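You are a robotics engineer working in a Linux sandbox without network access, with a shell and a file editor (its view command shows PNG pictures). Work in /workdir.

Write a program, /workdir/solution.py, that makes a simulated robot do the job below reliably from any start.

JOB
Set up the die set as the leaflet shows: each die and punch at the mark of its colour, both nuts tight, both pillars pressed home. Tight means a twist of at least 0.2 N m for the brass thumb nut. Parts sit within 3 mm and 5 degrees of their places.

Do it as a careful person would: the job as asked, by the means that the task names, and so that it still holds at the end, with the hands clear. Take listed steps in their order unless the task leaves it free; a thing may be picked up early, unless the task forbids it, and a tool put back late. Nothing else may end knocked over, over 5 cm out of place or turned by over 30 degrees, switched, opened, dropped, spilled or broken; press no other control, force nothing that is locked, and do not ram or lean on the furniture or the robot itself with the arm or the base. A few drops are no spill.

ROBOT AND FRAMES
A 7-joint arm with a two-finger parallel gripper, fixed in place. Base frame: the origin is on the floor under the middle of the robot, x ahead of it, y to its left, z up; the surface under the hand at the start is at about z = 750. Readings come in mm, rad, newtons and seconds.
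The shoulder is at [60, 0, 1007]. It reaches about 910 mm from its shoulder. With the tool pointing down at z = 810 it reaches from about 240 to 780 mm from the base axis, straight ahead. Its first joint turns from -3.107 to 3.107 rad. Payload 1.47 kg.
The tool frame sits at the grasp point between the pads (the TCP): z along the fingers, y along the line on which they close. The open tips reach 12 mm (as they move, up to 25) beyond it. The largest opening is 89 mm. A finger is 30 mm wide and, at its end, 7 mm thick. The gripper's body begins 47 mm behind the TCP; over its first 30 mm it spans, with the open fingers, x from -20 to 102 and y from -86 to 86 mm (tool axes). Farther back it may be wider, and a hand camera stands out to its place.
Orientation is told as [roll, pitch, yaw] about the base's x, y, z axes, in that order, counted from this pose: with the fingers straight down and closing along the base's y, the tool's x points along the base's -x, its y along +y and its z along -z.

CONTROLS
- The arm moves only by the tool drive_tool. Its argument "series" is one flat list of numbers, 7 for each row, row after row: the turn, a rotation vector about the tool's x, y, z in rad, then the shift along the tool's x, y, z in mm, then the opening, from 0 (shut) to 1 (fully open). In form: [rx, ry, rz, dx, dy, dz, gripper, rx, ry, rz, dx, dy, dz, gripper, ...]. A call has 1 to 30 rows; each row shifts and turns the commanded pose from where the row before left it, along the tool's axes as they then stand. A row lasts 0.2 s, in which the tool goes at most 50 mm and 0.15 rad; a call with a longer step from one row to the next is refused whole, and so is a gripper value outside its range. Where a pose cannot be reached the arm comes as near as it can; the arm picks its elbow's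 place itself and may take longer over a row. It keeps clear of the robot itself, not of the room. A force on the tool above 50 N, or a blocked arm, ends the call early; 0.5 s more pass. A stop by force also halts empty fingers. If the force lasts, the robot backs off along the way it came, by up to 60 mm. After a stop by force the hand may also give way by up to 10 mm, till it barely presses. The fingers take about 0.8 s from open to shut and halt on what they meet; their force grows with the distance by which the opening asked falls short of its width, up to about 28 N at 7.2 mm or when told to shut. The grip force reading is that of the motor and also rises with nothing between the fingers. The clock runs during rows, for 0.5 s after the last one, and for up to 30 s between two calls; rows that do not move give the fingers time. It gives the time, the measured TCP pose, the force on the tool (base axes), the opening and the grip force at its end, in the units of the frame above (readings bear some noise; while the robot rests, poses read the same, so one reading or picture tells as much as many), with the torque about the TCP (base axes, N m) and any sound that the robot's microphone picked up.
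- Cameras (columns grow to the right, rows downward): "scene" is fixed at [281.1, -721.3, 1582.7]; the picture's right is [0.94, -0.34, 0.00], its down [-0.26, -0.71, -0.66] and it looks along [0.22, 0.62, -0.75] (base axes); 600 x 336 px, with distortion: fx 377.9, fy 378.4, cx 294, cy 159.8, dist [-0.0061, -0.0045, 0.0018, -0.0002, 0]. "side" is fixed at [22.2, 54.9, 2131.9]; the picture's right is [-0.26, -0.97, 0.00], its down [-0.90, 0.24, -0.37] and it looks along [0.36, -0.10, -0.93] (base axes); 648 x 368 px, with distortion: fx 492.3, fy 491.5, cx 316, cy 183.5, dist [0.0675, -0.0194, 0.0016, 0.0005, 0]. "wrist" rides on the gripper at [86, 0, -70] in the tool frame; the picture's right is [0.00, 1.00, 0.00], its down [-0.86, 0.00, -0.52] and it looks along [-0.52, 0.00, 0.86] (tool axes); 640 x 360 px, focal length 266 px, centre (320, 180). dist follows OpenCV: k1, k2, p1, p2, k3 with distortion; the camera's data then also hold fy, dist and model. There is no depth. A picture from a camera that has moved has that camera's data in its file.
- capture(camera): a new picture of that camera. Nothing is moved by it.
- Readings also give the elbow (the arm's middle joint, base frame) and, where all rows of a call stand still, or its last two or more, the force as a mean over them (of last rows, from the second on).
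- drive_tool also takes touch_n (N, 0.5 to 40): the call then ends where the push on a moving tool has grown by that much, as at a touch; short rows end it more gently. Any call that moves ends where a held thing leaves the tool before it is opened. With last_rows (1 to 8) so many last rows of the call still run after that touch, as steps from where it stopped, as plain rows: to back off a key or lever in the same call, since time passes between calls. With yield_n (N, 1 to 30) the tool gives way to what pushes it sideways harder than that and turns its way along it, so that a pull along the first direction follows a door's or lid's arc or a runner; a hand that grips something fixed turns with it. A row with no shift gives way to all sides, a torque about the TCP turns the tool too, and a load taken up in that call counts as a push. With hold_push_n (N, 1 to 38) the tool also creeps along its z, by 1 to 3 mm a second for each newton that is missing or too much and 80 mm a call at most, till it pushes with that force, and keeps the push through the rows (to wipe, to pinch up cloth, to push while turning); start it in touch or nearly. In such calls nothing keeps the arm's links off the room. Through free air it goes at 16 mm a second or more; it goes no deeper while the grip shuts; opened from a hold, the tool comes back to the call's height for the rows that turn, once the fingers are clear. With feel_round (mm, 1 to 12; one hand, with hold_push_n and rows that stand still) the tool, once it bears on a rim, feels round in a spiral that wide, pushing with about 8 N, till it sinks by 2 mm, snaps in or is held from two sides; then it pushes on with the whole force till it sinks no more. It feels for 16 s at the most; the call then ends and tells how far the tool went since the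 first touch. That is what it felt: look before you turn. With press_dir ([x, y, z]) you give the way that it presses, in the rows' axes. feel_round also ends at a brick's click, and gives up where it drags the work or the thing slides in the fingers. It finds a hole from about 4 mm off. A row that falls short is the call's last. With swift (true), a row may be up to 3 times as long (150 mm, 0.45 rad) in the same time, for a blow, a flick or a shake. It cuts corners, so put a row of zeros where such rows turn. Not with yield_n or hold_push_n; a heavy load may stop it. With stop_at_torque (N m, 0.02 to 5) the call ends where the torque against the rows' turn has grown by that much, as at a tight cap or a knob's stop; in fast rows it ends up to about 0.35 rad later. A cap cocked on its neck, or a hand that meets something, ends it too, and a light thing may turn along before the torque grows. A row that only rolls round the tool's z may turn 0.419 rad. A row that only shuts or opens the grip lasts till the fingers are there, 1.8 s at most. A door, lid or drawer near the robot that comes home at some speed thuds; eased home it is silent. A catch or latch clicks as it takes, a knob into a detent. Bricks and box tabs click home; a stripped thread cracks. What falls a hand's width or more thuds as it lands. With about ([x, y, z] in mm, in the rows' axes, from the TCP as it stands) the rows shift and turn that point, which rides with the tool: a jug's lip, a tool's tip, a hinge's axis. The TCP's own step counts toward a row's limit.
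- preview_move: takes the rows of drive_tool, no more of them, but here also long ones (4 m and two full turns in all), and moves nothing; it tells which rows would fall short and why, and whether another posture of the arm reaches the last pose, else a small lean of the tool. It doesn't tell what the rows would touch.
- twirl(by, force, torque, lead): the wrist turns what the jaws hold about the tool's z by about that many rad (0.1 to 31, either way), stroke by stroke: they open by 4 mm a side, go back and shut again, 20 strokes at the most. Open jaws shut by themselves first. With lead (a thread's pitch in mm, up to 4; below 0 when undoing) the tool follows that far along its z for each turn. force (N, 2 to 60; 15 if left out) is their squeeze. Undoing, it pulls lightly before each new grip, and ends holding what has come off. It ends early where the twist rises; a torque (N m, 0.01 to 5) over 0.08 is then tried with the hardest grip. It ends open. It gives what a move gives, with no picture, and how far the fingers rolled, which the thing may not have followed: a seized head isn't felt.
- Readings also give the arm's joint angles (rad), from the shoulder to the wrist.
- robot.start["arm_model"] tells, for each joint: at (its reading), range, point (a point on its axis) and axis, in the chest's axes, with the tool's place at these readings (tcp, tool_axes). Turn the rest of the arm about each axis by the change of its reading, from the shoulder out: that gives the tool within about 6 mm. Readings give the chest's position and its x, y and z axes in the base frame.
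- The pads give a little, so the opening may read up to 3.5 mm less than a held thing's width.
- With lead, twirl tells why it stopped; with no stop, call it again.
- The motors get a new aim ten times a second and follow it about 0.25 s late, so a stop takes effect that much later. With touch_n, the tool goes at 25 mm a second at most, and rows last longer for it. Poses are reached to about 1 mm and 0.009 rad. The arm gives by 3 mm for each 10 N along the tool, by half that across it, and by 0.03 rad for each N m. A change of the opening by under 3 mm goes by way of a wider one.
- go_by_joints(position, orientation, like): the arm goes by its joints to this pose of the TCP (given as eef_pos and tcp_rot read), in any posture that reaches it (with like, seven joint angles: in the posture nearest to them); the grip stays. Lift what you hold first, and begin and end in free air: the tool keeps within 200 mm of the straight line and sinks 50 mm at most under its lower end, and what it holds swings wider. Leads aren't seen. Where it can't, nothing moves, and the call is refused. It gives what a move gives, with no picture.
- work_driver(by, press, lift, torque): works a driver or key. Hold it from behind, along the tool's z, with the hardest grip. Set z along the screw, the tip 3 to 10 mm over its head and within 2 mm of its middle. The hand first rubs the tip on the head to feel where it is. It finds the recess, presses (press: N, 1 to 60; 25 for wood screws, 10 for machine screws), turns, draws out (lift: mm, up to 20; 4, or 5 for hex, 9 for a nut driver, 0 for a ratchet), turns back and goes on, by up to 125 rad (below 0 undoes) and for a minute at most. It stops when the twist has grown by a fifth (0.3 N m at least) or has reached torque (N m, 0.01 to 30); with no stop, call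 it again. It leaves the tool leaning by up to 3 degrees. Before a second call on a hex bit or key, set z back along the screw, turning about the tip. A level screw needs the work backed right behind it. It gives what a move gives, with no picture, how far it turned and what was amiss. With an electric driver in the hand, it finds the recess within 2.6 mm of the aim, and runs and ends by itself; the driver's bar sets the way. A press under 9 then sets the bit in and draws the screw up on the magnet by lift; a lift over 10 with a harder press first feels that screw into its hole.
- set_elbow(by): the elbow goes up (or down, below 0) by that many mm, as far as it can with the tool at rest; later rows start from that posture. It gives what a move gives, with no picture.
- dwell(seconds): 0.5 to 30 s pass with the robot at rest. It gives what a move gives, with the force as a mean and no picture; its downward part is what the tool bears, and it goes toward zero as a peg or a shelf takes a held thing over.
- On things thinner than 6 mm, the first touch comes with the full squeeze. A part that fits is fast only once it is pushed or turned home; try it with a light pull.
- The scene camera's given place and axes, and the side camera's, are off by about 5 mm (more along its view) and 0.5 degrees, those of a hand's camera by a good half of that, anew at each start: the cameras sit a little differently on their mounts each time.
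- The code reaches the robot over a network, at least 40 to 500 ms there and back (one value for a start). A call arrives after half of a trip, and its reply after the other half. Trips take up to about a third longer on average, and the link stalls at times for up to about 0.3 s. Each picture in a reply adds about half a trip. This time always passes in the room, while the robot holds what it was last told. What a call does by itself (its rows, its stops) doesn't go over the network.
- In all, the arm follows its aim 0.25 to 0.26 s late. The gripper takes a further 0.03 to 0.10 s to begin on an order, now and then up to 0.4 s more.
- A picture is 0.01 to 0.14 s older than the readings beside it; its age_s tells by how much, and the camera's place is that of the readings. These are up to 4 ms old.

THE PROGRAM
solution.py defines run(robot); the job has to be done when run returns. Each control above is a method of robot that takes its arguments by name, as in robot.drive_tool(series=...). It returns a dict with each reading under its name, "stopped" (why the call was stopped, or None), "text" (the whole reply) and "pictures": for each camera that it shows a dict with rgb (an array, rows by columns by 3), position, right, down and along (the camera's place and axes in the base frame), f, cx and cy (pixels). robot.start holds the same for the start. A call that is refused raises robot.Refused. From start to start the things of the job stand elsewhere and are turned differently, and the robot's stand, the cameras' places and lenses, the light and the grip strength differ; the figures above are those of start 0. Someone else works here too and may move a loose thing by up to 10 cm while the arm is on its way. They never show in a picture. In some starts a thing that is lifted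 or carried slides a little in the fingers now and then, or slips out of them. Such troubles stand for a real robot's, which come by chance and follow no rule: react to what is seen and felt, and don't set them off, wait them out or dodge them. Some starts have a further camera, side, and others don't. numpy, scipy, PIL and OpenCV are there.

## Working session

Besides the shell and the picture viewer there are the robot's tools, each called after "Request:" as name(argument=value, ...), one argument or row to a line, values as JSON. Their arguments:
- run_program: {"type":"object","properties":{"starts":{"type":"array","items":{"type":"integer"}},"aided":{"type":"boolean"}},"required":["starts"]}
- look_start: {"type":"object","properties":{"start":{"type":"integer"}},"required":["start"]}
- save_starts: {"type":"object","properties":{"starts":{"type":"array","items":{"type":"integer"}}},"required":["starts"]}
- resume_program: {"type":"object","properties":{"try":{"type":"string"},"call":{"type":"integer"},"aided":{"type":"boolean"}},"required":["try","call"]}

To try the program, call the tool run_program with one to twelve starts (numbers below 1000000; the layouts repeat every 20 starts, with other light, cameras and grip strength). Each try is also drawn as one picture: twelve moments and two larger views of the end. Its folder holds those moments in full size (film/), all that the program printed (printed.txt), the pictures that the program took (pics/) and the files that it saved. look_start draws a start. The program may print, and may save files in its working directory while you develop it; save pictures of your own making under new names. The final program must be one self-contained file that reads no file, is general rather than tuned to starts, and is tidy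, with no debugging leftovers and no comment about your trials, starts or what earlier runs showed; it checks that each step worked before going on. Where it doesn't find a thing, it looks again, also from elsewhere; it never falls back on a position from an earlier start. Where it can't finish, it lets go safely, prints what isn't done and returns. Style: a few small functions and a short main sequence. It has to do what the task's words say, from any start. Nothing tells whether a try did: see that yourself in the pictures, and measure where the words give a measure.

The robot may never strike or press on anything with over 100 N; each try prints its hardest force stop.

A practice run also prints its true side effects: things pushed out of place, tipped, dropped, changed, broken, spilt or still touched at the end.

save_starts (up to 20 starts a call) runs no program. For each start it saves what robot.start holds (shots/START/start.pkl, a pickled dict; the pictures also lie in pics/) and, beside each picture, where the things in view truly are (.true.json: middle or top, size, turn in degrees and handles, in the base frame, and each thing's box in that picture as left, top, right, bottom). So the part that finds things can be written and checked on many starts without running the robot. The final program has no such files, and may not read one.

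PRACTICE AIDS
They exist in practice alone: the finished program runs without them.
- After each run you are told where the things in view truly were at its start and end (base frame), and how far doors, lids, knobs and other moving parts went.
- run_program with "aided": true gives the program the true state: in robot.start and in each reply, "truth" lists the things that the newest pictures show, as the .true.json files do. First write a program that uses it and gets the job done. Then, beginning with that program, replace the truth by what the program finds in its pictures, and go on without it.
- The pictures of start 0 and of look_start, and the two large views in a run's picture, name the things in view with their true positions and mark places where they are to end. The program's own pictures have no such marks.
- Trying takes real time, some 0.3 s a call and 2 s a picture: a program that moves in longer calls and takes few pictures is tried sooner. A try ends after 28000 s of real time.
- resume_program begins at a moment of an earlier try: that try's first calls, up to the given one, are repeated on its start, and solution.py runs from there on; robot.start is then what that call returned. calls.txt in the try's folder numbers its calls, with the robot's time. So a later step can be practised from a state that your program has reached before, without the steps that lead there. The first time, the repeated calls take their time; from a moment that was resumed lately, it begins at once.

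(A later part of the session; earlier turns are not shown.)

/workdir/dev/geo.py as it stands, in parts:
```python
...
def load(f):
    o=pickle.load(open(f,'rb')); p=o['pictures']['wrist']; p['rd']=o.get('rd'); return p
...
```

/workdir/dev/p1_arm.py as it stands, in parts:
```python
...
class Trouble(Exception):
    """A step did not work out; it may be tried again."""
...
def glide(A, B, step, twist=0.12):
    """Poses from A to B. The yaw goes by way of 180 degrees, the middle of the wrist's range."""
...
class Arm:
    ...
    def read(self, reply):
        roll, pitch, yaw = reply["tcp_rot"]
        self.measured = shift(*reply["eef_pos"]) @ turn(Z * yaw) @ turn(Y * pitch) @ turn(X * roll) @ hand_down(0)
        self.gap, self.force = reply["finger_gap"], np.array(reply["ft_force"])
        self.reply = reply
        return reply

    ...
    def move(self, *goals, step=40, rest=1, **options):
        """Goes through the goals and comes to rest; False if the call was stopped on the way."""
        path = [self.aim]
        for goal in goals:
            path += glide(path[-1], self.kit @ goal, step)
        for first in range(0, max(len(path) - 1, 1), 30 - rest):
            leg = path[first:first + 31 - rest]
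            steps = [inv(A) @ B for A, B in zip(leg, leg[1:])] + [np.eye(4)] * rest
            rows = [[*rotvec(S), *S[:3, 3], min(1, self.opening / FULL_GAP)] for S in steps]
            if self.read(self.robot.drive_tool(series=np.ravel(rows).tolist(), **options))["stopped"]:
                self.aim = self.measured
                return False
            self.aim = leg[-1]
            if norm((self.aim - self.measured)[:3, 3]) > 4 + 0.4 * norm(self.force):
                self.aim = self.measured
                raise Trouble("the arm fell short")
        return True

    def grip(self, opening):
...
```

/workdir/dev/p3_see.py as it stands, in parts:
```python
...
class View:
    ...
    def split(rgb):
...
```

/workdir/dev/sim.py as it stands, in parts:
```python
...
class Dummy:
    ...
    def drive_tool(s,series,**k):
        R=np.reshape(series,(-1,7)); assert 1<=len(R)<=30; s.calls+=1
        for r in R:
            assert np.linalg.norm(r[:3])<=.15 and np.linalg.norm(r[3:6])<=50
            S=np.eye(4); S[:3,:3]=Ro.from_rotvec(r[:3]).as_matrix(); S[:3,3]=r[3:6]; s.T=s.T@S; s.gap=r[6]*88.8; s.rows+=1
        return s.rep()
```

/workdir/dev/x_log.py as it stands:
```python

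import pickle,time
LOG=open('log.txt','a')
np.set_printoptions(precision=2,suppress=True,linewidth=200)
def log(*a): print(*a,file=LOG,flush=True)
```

```bash
cd /workdir && cat runs/009_start2/log.txt | cut -c1-260 | head -70
```

```text
red die take [-187.   272.    54.1] [ 0.5  -0.87 -0.  ] [-0.  0. -1.] leave [ 0.  54.  64.1] [ 0.5   0.87 -0.  ] [-0. -0. -1.]
   at take 10.1 [-186.7  271.9   53.5] err [ 0.3 -0.1 -0.6] F [ 0.8  0.1 -0.3] M [0.0, -0.04, -0.03] gap 31.6 0.1 None []
   gripped 11.4 [-186.7  272.    53.7] err [ 0.3  0.  -0.4] F [ 0.  -0.3  0.4] M [-0.04, -0.02, 0.03] gap 24.7 28.2 None ['mean force: [-0.08, 0.06, 0.25]']
   lifted 13.3 [-187.7  270.9   94. ] err [-0.7 -1.1 -0.1] F [-0.8 -0.2 -1.6] M [0.01, 0.0, -0.01] gap 24.7 27.5 None []
   hover 19.4 [ 0.3 54.4 84.3] err [0.3 0.4 0.2] F [ 0.3 -0.6 -0.5] M [0.01, 0.02, 0.0] gap 24.7 27.6 None ['mean force: [0.26, 0.14, -1.41]']
   down 22.9 [-0.3 54.3 61.2] err [-0.3  0.3  2.1] F [-1.9 -0.1  3.2] M [0.02, -0.03, 0.03] gap 24.7 27.3 None []
   short [-0.3  0.3 -2.9]
   open 24.7 [-0.3 54.3 61.2] err [-0.3  0.3  2.1] F [-0.3 -0.7 -0.1] M [0.0, 0.0, -0.02] gap 29.8 0.0 None ['mean force: [0.04, 0.35, 0.05]']
yellow die take [-220.   145.    42.1] [ 1. -0. -0.] [-0.  0. -1.] leave [ 0.  18.  64.1] [ 0.17  0.98 -0.  ] [-0. -0. -1.]
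   at take 33.4 [-220.8  144.9   41.6] err [-0.8 -0.1 -0.5] F [ 0.4 -0.7  0.1] M [0.0, -0.02, -0.03] gap 31.8 0.1 None []
   gripped 34.9 [-220.6  144.9   41.9] err [-0.6 -0.1 -0.2] F [ 0.4  0.  -0.7] M [-0.01, -0.03, 0.03] gap 24.7 27.8 None ['mean force: [0.35, -0.04, 0.11]']
   lifted 36.9 [-219.6  144.4   81.6] err [ 0.4 -0.6 -0.5] F [ 0.6 -0.1 -1.4] M [0.0, 0.01, 0.0] gap 24.7 28.0 None []
   hover 41.8 [ 0.3 15.8 83.7] err [ 0.3 -2.2 -0.4] F [-0.3 -0.1 -1.1] M [-0.06, -0.02, 0.04] gap 24.7 28.3 None ['mean force: [0.25, -0.27, -1.33]']
   down 45.5 [ 0.2 17.5 61.3] err [0. 0. 0.] F [ 0.5 -0.3  0.4] M [0.04, 0.0, 0.0] gap 24.7 28.0 stopped in row 12: the force on the tool changed by as much as was asked; the commanded pose now lies on the row's line, as far along as the tool got ["stopped in 
   short [ 0.2 -0.5 -2.8]
   open 46.8 [ 0.2 17.5 61.3] err [0. 0. 0.] F [-0.7 -0.1  0.2] M [-0.01, -0.01, -0.01] gap 29.8 0.0 None ['mean force: [-0.01, -0.12, -0.08]']
green die take [-181.   373.    54.1] [ 1. -0. -0.] [-0.  0. -1.] leave [  0.  -18.   64.1] [ 0.17  0.98 -0.  ] [-0. -0. -1.]
   at take 56.1 [-181.1  373.6   53.5] err [-0.1  0.6 -0.6] F [ 0.8 -0.3  0.9] M [-0.06, -0.01, 0.0] gap 32.0 0.0 None []
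   gripped 57.7 [-181.   373.3   53.6] err [ 0.   0.3 -0.5] F [ 0.3  0.2 -0.5] M [0.03, 0.01, -0.02] gap 24.2 27.9 None ['mean force: [0.0, 0.15, 0.01]']
   lifted 59.6 [-180.6  373.7   93.7] err [ 0.4  0.7 -0.4] F [-0.3 -1.1 -1.2] M [0.0, -0.01, 0.05] gap 24.2 28.1 None []
   hover 64.5 [  0.  -19.3  83.6] err [ 0.  -1.3 -0.5] F [-0.1 -0.2 -0.8] M [0.0, 0.04, -0.02] gap 24.2 27.7 None ['mean force: [0.13, 0.18, -1.34]']
   down 66.9 [  0.8 -18.4  75.1] err [0. 0. 0.] F [-1.4 -0.1  0.7] M [0.02, 0.06, -0.01] gap 24.2 27.6 stopped in row 6: the force on the tool changed by as much as was asked; the commanded pose now lies on the row's line, as far along as the tool got ["stoppe
   short [ 0.8 -0.4 11. ]
   feel 70.1 [ -0.7 -18.7  61.2] err [0. 0. 0.] F [0.  0.3 0.7] M [-0.02, -0.04, 0.0] gap 24.2 27.3 stopped in row 10: it sank and bears again, or is held from two sides; the commanded pose is now the measured one ['mean force: [-1.96, -0.02, 4.14]', 'the tool
   short [-0.7 -0.7 -2.9]
   open 71.2 [ -0.7 -18.7  61.1] err [ 0.   0.  -0.1] F [-1.  -0.5  0.5] M [0.0, -0.02, 0.02] gap 29.6 0.1 None ['mean force: [0.01, -0.29, -0.07]']
blue die take [-135.   255.    54.1] [ 1. -0. -0.] [-0.  0. -1.] leave [  0.  -54.   64.1] [ 0.17  0.98 -0.  ] [-0. -0. -1.]
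   at take 80.4 [-134.7  255.5   53.6] err [ 0.3  0.5 -0.5] F [-0.3 -0.2 -0.8] M [0.02, 0.0, -0.02] gap 32.0 0.1 None []
   gripped 82.0 [-135.1  255.4   54. ] err [-0.1  0.4 -0.1] F [-0.4 -0.2  0.4] M [0.02, 0.0, -0.01] gap 24.9 28.2 None ['mean force: [-0.31, -0.38, 0.42]']
   lifted 83.9 [-136.2  255.5   93.8] err [-1.2  0.5 -0.3] F [ 0.   0.  -0.7] M [-0.02, 0.04, -0.02] gap 24.9 27.8 None []
   hover 88.8 [ -0.2 -54.2  83.7] err [-0.2 -0.2 -0.4] F [-0.5  0.1 -0.3] M [-0.02, 0.03, -0.05] gap 24.9 27.8 None ['mean force: [0.16, -0.09, -1.17]']
   down 92.3 [  0.6 -54.4  61.2] err [ 0.6 -0.4  2.1] F [-2.  -0.3  2.6] M [0.1, 0.06, 0.01] gap 24.9 28.2 None []
   short [ 0.6 -0.4 -2.9]
   open 94.1 [  0.5 -54.4  61.2] err [ 0.5 -0.4  2.1] F [-0.8  0.8 -0.7] M [0.02, -0.01, 0.0] gap 30.0 0.0 None ['mean force: [-0.02, -0.1, -0.08]']
spacer take [ 111.36 -230.     30.53] [ 0.98 -0.    0.17] [ 0.17 -0.   -0.98] leave [ 0.   94.36 66.53] [0.   0.98 0.17] [ 0.    0.17 -0.98]
   at take 105.6 [ 111.7 -229.6   30.3] err [ 0.34  0.4  -0.23] F [0.3 0.7 0. ] M [0.0, 0.03, -0.02] gap 26.8 0.1 None []
   gripped 107.1 [ 111.6 -229.6   30.3] err [ 0.24  0.4  -0.23] F [ 0.7 -0.3  0. ] M [0.0, -0.01, 0.01] gap 19.6 27.7 None ['mean force: [0.05, -0.16, 0.19]']
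   lifted 109.0 [ 111.2 -229.5   70.3] err [-0.16  0.5  -0.23] F [ 0.3  0.2 -0.2] M [0.0, -0.01, -0.02] gap 19.6 27.4 None []
   hover 114.6 [ -0.3  93.9 116.5] err [-0.3  -0.46 -1.03] F [-0.8  0.5 -1. ] M [0.02, 0.0, 0.03] gap 18.7 28.0 None ['mean force: [0.04, -0.12, -0.7]']
   down 120.4 [ 0.  95.1 66.4] err [0. 0. 0.] F [ 0.6 -1.3  0.5] M [-0.04, 0.01, 0.01] gap 18.7 27.7 stopped in row 24: the force on the tool changed by as much as was asked; the commanded pose now lies on the row's line, as far along as the tool got ["stopped
   short [-0.    0.74 -0.13]
   open 121.8 [-0.1 95.1 66.3] err [-0.1  0.  -0.1] F [-0.8  0.6  0.4] M [-0.01, 0.0, 0.01] gap 25.0 0.2 None ['mean force: [0.23, -0.01, 0.04]']
spacer take [-221.  -172.    29.1] [ 1. -0. -0.] [-0.  0. -1.] leave [ -0.87 -92.92  65.1 ] [ 0.17  0.98 -0.  ] [-0. -0. -1.]
   at take 131.6 [-221.6 -171.8   27.7] err [-0.6  0.2 -1.4] F [-0.2 -1.3  0.5] M [0.03, 0.02, 0.01] gap 26.9 0.0 None []
   gripped 133.1 [-221.6 -171.7   27.8] err [-0.6  0.3 -1.3] F [-1.   0.   0.4] M [-0.01, 0.04, -0.02] gap 19.8 28.1 None ['mean force: [0.24, 0.22, 0.08]']
   lifted 135.1 [-220.6 -172.4   67.5] err [ 0.4 -0.4 -1.6] F [-0.4  0.3  0.4] M [0.01, -0.05, 0.03] gap 19.8 28.1 None []
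   hover 139.8 [ -2.5 -94.4 115.3] err [-1.63 -1.48 -0.8 ] F [ 0.3  1.5 -0.6] M [-0.02, 0.02, -0.02] gap 19.8 28.3 None ['mean force: [0.26, -0.33, -0.58]']
   down 145.7 [ -0.8 -93.1  63.7] err [ 0.07 -0.18  3.6 ] F [-0.9 -0.2  5. ] M [0.04, 0.04, 0.01] gap 19.8 27.5 None []
   short [ 0.07 -0.18 -1.4 ]
   open 147.4 [ -0.9 -93.   63.7] err [-0.03 -0.08  3.6 ] F [-0.1 -0.7  0.2] M [-0.02, 0.02, -0.01] gap 24.8 0.0 None ['mean force: [0.22, -0.07, 0.05]']
guide plate take [-138.   -282.     45.07] [-0. -1. -0.] [ 0.  0. -1.] leave [ 0.    0.   79.07] [ 0.  1. -0.] [-0. -0. -1.]
   at take 160.0 [-137.1 -282.9   45.2] err [ 0.9  -0.9   0.13] F [-0.2 -1.1 -0.5] M [0.0, 0.0, -0.01] gap 54.8 0.2 None []
   gripped 161.3 [-137.2 -282.9   45.4] err [ 0.8  -0.9   0.33] F [-0.2  0.7  0.8] M [0.3, 0.04, 0.11] gap 48.1 28.1 None ['mean force: [0.01, 0.08, 0.27]']
   lifted 163.0 [-137.4 -281.6   85.7] err [0.6  0.4  0.63] F [-0.7  0.2 -3.3] M [0.02, -0.02, 0.02] gap 48.1 28.1 None []
   hover 172.1 [ -0.3  -0.6 111.4] err [-0.3  -0.6  -0.67] F [-1.1  0.1 -3. ] M [-0.03, -0.01, -0.06] gap 48.1 28.1 None ['mean force: [0.25, -0.07, -3.41]']
   down 176.5 [ 0.1  0.2 79.4] err [0. 0. 0.] F [-0.4  0.1 -1.5] M [0.01, 0.02, -0.02] gap 48.1 27.5 stopped in row 17: the force on the tool changed by as much as was asked; the commanded pose now lies on the row's line, as far along as the tool got ["stopped
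   short [0.1  0.2  0.33]
   open 178.0 [ 0.1  0.1 79.4] err [ 0.  -0.1  0. ] F [-1.2  0.3  0.8] M [0.02, -0.03, -0.02] gap 52.7 0.0 None ['mean force: [0.18, 0.33, -0.35]']
nut take [ -31.2 -311.8   45.1] [ 0.77 -0.64 -0.  ] [-0.  0. -1.] leave [ 0.  88.  99.1] [ 1. -0. -0.] [-0.  0. -1.]
   at take 188.6 [ -31.  -310.6   45.7] err [0.2 1.2 0.6] F [ 0.   0.  -0.3] M [0.0, -0.02, 0.03] gap 31.5 0.1 None []
   gripped 189.9 [ -30.4 -311.7   46.1] err [0.8 0.1 1. ] F [-0.4 -0.5  1.1] M [-0.03, 0.01, 0.0] gap 25.7 27.8 None ['mean force: [-0.34, -0.17, 0.58]']
   lifted 191.8 [ -30.5 -311.2   84.9] err [ 0.7  0.6 -0.2] F [1. 0. 0.] M [0.01, 0.02, 0.01] gap 25.7 27.5 None []
   hover 196.3 [ -0.1  87.9 121.6] err [-0.1 -0.1  1.5] F [-0.3  0.2 -0.2] M [0.04, 0.02, -0.01] gap 25.7 28.3 None ['mean force: [0.51, -0.02, -0.56]']
   down 198.8 [  0.3  88.1 107.5] err [0. 0. 0.] F [-0.1 -0.4  0.7] M [-0.03, -0.05, -0.02] gap 25.7 27.9 stopped in row 7: the force on the tool changed by as much as was asked; the commanded pose now lies on the row's line, as far along as the tool got ["sto
   short [0.3 0.1 8.4]
   feel 205.9 [  1.2  88.2 106.8] err [0. 0. 0.] F [-0.2  0.   0.5] M [0.04, 0.05, -0.04] gap 25.6 27.4 stopped in row 10: it sank and bears again, or is held from two sides; the commanded pose is now the measured one ['mean force: [-1.74, -1.01, 7.41]', 'the 
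   short [1.2 0.2 7.7]
   twirl 268.6 [  0.2  87.9 103.8] err [0. 0. 0.] F [ 0.1  0.1 -0.5] M [0.0, 0.0, 0.0] gap 38.2 0.0 None ['mean force: [0.09, 0.16, -0.11]', 'fingers rolled: 18.675', 'strokes: 7']
   twirl 329.0 [  0.   87.6 101.2] err [0. 0. 0.] F [ 0.3 -0.5  0.3] M [-0.02, 0.0, 0.02] gap 38.2 0.0 None ['mean force: [-0.13, 0.35, -0.17]', 'fingers rolled: 15.708', 'strokes: 6']
   twirl 362.6 [  0.2  87.7 101.3] err [0. 0. 0.] F [-0.6 -0.4 -0.1] M [-0.03, -0.01, 0.01] gap 38.7 0.1 the twist at the wrist rose to the torque asked for ['mean force: [-0.01, -0.33, -0.1]', 'fingers rolled: 3.63', 'strokes: 4', 'stopped: the twist at the w
```

View /workdir/start0/pics/000_scene.png

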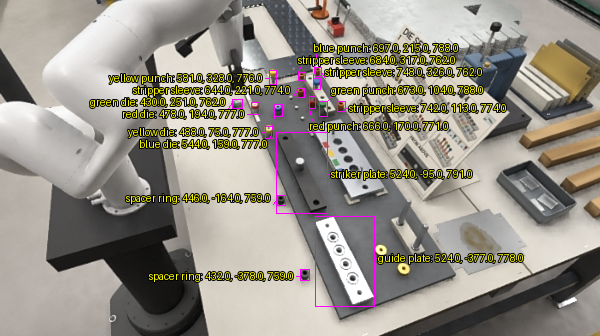

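```bash
cd /workdir && cat > dev/data.py <<'E'
import pickle,glob,numpy as np,cv2
from PIL import Image
np.set_printoptions(precision=2,suppress=True,linewidth=170)
FILES={int(f.split('start')[1].split('/')[0]):f for f in sorted(glob.glob('/workdir/runs/0[1-9]*/data.pkl'))}
class _D(dict):
    def __missing__(s,k):
        s.clear(); s[k]=pickle.load(open(FILES[k],'rb')); return s[k]
D=_D()
def grid(ims,out,cols):
    ims=list(ims)
    while len(ims)%cols: ims.append(np.zeros_like(ims[0]))
    Image.fromarray(np.vstack([np.hstack(ims[i:i+cols]) for i in range(0,len(ims),cols)])).save(out)
E
cat > tmp/v.py <<'E'
import sys; sys.path.insert(0,'dev')
from data import *
d=D[int(sys.argv[1])]
grid([np.asarray(p['rgb'],np.uint8) for t,p,r in d['V'] if t=='survey'][:12],'tmp/a.png',3)
print([t for t,p,r in d['V']]); print(d['truth'][0])
E
python3 tmp/v.py 27; cat tmp/sum.txt | head -60
```

```text
['first', 'cal', 'cal', 'cal', 'cal', 'survey', 'survey', 'survey', 'survey', 'survey', 'survey', 'survey', 'survey', 'survey', 'survey', 'survey', 'survey', 'survey', 'survey', 'survey', 'survey', ('close', np.float64(-163.8), np.float64(212.9), np.float64(27.2)), ('close', np.float64(-163.8), np.float64(212.9), np.float64(27.2)), ('close', np.float64(-163.8), np.float64(212.9), np.float64(27.2)), ('close', np.float64(21.1), np.float64(416.9), np.float64(10.2)), ('close', np.float64(21.1), np.float64(416.9), np.float64(10.2)), ('close', np.float64(21.1), np.float64(416.9), np.float64(10.2)), ('close', np.float64(113.1), np.float64(402.9), np.float64(9.2)), ('close', np.float64(113.1), np.float64(402.9), np.float64(9.2)), ('close', np.float64(113.1), np.float64(402.9), np.float64(9.2)), ('close', np.float64(-117.9), np.float64(426.9), np.float64(13.2)), ('close', np.float64(-117.9),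 np.float64(426.9), np.float64(13.2)), ('close', np.float64(-117.9), np.float64(426.9), np.float64(13.2)), ('close', np.float64(-228.8), np.float64(273.9), np.float64(12.2)), ('close', np.float64(-228.8), np.float64(273.9), np.float64(12.2)), ('close', np.float64(-228.8), np.float64(273.9), np.float64(12.2)), ('close', np.float64(-137.7), np.float64(-282.1), np.float64(28.2)), ('close', np.float64(75.3), np.float64(-236.1), np.float64(21.2)), ('close', np.float64(75.3), np.float64(-236.1), np.float64(21.2)), ('close', np.float64(75.3), np.float64(-236.1), np.float64(21.2)), ('close', np.float64(-86.7), np.float64(-281.1), np.float64(21.2)), ('close', np.float64(-86.7), np.float64(-281.1), np.float64(21.2)), ('close', np.float64(-86.7), np.float64(-281.1), np.float64(21.2)), ('close', np.float64(-230.8), np.float64(-47.1), np.float64(31.2)), ('close', np.float64(35.0), np.float64(-315.0), np.float64(70.0)), ('close', np.float64(35.0), np.float64(-315.0), np.float64(70.0)), ('close', np.float64(35.0), np.float64(-315.0), np.float64(70.0)), ('close', np.int64(-66), np.int64(-416), np.int64(11)), ('close', np.int64(-66), np.int64(-416), np.int64(11)), ('close', np.int64(-66), np.int64(-416), np.int64(11))]
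{'name': 'red die', 'centre': [527.0, 315.0, 777.0], 'size': [25.0, 25.0, 30.0], 'yaw': -90.0, 'tilt': 0, 'foot_top_z': [762.0, 792.0]}
--- 0 [391.7, 0.0, 1065.0] [0.0, 0.0, 0.0] [0.1, -0.0, 1006.9] [1.429, -1.035, -0.833, 2.162, -0.705, 1.768, -2.388] ['scene', 'wrist', 'side'] 265.5
   blue die [544.0, 159.0, 777.0] [25.0, 25.0, 30.0] -168.0 0 [762.0, 792.0] 
   blue punch [697.0, 215.0, 788.0] [24.0, 24.0, 53.0] -90.0 0 [762.0, 815.0] 
   green die [430.0, 251.0, 762.0] [25.0, 25.0, 30.0] 90.0 90 [745.0, 780.0] 
   green punch [673.0, 104.0, 788.0] [24.0, 24.0, 53.0] 75.0 0 [762.0, 815.0] 
   guide plate [524.0, -377.0, 778.0] [212.0, 48.0, 16.0] -90.0 0 [770.0, 786.0] 
   red die [478.0, 194.0, 777.0] [25.0, 25.0, 30.0] 62.0 0 [762.0, 792.0] 
   red punch [666.0, 170.0, 771.0] [24.0, 24.0, 53.0] -23.0 79 [755.0, 788.0] 
   spacer ring [432.0, -378.0, 759.0] [20.0, 20.0, 18.0] 30.0 0 [750.0, 768.0] 
   spacer ring [446.0, -164.0, 759.0] [20.0, 20.0, 18.0] -55.0 0 [750.0, 768.0] 
   striker plate [524.0, -95.0, 791.0] [280.0, 44.0, 42.0] -90.0 0 [770.0, 812.0] 
   stripper sleeve [644.0, 221.0, 774.0] [22.0, 22.0, 24.0] -15.0 0 [762.0, 786.0] 
   stripper sleeve [684.0, 317.0, 762.0] [22.0, 22.0, 24.0] 65.0 0 [750.0, 774.0] 
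   stripper sleeve [742.0, 113.0, 774.0] [22.0, 22.0, 24.0] 130.0 0 [762.0, 786.0] 
   stripper sleeve [748.0, 326.0, 762.0] [22.0, 22.0, 24.0] -49.0 0 [750.0, 774.0] 
   yellow die [488.0, 75.0, 777.0] [25.0, 25.0, 30.0] -6.0 0 [762.0, 792.0] 
   yellow punch [581.0, 328.0, 776.0] [24.0, 24.0, 53.0] -116.0 0 [750.0, 803.0] 
--- 1 [510.5, 10.2, 1035.8] [-0.002, 0.0, 0.001] [0.0, 0.0, 1007.0] [1.588, -0.562, -1.262, 1.92, -0.539, 1.435, -2.683] ['scene', 'wrist', 'side'] 265.5
   blue die [508.0, 315.0, 777.0] [25.0, 25.0, 30.0] -74.0 0 [762.0, 792.0] 
   blue punch [675.0, 362.0, 788.0] [24.0, 24.0, 53.0] 28.0 0 [762.0, 815.0] 
   green die [580.0, 450.0, 777.0] [25.0, 25.0, 30.0] -83.0 0 [762.0, 792.0] 
   green punch [673.0, 258.0, 788.0] [24.0, 24.0, 53.0] -36.0 0 [762.0, 815.0] 
   guide plate [524.0, -227.0, 778.0] [212.0, 48.0, 16.0] -90.0 0 [770.0, 786.0] 
   red die [474.0, 359.0, 777.0] [25.0, 25.0, 30.0] 79.0 0 [762.0, 792.0] 
   red punch [629.0, 327.0, 771.0] [24.0, 24.0, 53.0] 14.0 79 [752.0, 790.0] 
   spacer ring [442.0, -40.0, 759.0] [20.0, 20.0, 18.0] 94.0 0 [750.0, 768.0] 
   spacer ring [747.0, -98.0, 771.0] [20.0, 20.0, 18.0] 93.0 0 [762.0, 780.0] 
   striker plate [524.0, 55.0, 791.0] [280.0, 44.0, 42.0] -90.0 0 [770.0, 812.0] 
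   stripper sleeve [440.0, 313.0, 762.0] [22.0, 22.0, 24.0] 156.0 0 [750.0, 774.0] 
   stripper sleeve [446.0, 86.0, 762.0] [22.0, 22.0, 24.0] 119.0 0 [750.0, 774.0] 
   stripper sleeve [499.0, 476.0, 762.0] [22.0, 22.0, 24.0] -96.0 0 [750.0, 774.0] 
   stripper sleeve [738.0, 399.0, 774.0] [22.0, 22.0, 24.0] -175.0 0 [762.0, 786.0] 
   yellow die [441.0, 245.0, 762.0] [25.0, 25.0, 30.0] -89.0 90 [748.0, 777.0] 
   yellow punch [690.0, 452.0, 788.0] [24.0, 24.0, 53.0] -54.0 0 [762.0, 815.0] 
--- 2 [438.8, -19.6, 1106.3] [0.0, 0.0, 0.0] [0.1, -0.0, 1007.0] [1.271, -0.681, -0.895, 1.937, -0.515, 1.662, -2.691] ['scene', 'wrist', 'side'] 265.5
   blue die [527.0, 260.0, 777.0] [25.0, 25.0, 30.0] -90.0 0 [762.0, 792.0] 
   blue punch [697.0, 315.0, 788.0] [24.0, 24.0, 53.0] -90.0 0 [762.0, 815.0] 
   green die [481.0, 378.0, 777.0] [25.0, 25.0, 30.0] -146.0 0 [762.0, 792.0] 
   green punch [697.0, 205.0, 788.0] [24.0, 24.0, 53.0] -90.0 0 [762.0, 815.0] 
   guide plate [524.0, -277.0, 778.0] [212.0, 48.0, 16.0] -90.0 0 [770.0, 786.0] 
   red die [475.0, 277.0, 777.0] [25.0, 25.0, 30.0] 166.0 0 [762.0, 792.0] 
   red punch [697.0, 260.0, 788.0] [24.0, 24.0, 53.0] -90.0 0 [762.0, 815.0] 
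   spacer ring [446.0, -167.0, 759.0] [20.0, 20.0, 18.0] 8.0 0 [750.0, 768.0] 
   spacer ring [767.0, -225.0, 759.0] [20.0, 20.0, 18.0] 37.0 0 [750.0, 768.0] 
   striker plate [524.0, 5.0, 791.0] [280.0, 44.0, 42.0] -90.0 0 [770.0, 812.0] 
   stripper sleeve [473.0, 316.0, 774.0] [22.0, 22.0, 24.0] -94.0 0 [762.0, 786.0] 
   stripper sleeve [675.0, 425.0, 762.0] [22.0, 22.0, 24.0] -78.0 0 [750.0, 774.0] 
   stripper sleeve [743.0, 213.0, 774.0] [22.0, 22.0, 24.0] -44.0 0 [762.0, 786.0] 
   stripper sleeve [781.0, 411.0, 762.0] [22.0, 22.0, 24.0] -123.0 0 [750.0, 774.0] 
   yellow die [442.0, 150.0, 765.0] [25.0, 25.0, 30.0] -163.0 0 [750.0, 780.0] 
   yellow punch [578.0, 419.0, 776.0] [24.0, 24.0, 53.0] 93.0 0 [750.0, 803.0] 
--- 3 [391.8, 10.9, 1062.2] [0.0, 0.0, 0.0] [-0.0, 0.1, 1007.1] [1.442, -1.021, -0.834, 2.173, -0.696, 1.747, -2.368] ['scene', 'wrist', 'side'] 265.5
   blue die [534.0, 134.0, 777.0] [25.0, 25.0, 30.0] -113.0 0 [762.0, 792.0] 
   blue punch [652.0, 189.0, 788.0] [24.0, 24.0, 53.0] 89.0 0 [762.0, 815.0] 
   green die [562.0, 326.0, 765.0] [25.0, 25.0, 30.0] 178.0 0 [750.0, 780.0] 
   green punch [723.0, 112.0, 788.0] [24.0, 24.0, 53.0] -121.0 0 [762.0, 815.0] 
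   guide plate [524.0, -377.0, 778.0] [212.0, 48.0, 16.0] -90.0 0 [770.0, 786.0] 
   red die [563.0, 199.0, 777.0] [25.0, 25.0, 30.0] 52.0 0 [762.0, 792.0] 
   red punch [697.0, 160.0, 788.0] [24.0, 24.0, 53.0] -90.0 0 [762.0, 815.0] 
   spacer ring [476.0, -45.0, 771.0] [20.0, 20.0, 18.0] 5.0 0 [762.0, 780.0] 
```

View /workdir/tmp/a.png

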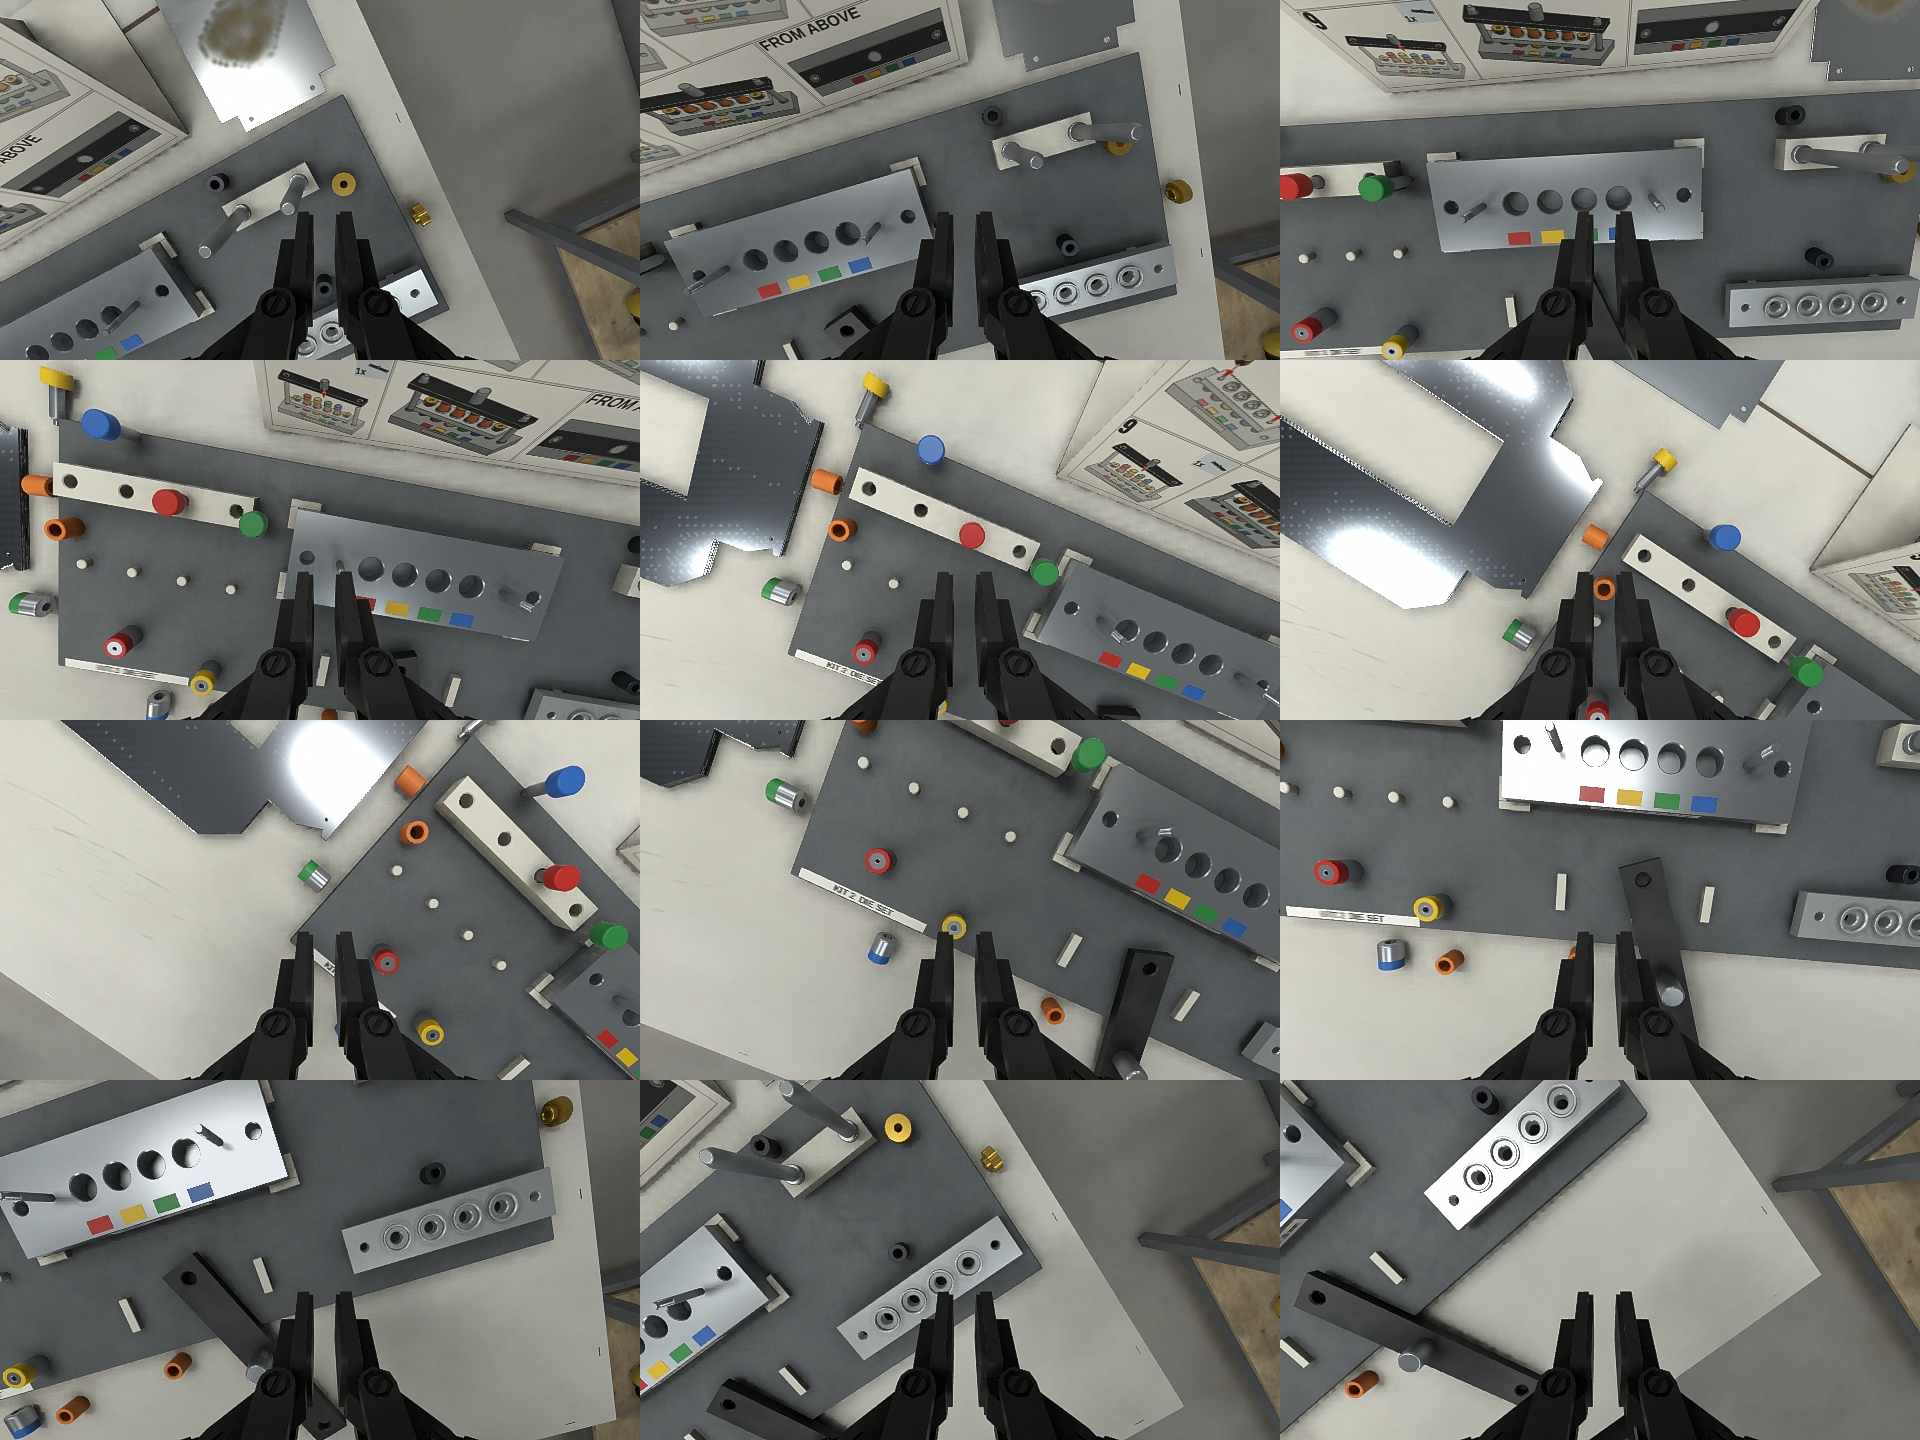

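```bash
cd /workdir && python3 - <<'E'
s=open('dev/p1_arm.py').read()
old=s[s.index('            if self.read(self.robot.drive_tool(series=np.ravel(rows)'):s.index('        return True\n')]
new='''            stopped = self.read(self.robot.drive_tool(series=np.ravel(rows).tolist(), **options))["stopped"]
            if stopped:
                self.aim = self.measured
                if "row's line" in stopped:
                    line = [T for A, B in zip(leg, leg[1:]) for T in glide(A, B, 0.3)]
                    self.aim = min(line, key=lambda T: norm((T - self.measured)[:3, 3]))
                return False
            self.aim = leg[-1]
            if norm((self.aim - self.measured)[:3, 3]) > 9 + 0.4 * norm(self.force):
                self.aim = self.measured
                raise Trouble("the arm fell short")
'''
s=s.replace(old,new)
s=''.join(l for l in s.splitlines(True) if not l.rstrip().endswith('# dev'))
open('dev/p1_arm.py','w').write(s)
E
cat > dev/build.sh <<'E'
#!/bin/bash
# build.sh final | dev | x_NAME
cd /workdir
if [ "$1" = final ]; then cat dev/p[0-9]*.py | grep -v '# dev$' > solution.py
elif [ "$1" = dev ]; then cat dev/p[0-9]*.py dev/x_log.py > solution.py
else cat dev/p[0-9]*.py dev/x_log.py dev/$1.py > solution.py; fi
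python3 -m py_compile solution.py && wc -l solution.py; rm -rf __pycache__
E
chmod +x dev/build.sh; dev/build.sh x_collect
```

```text
702 solution.py
```

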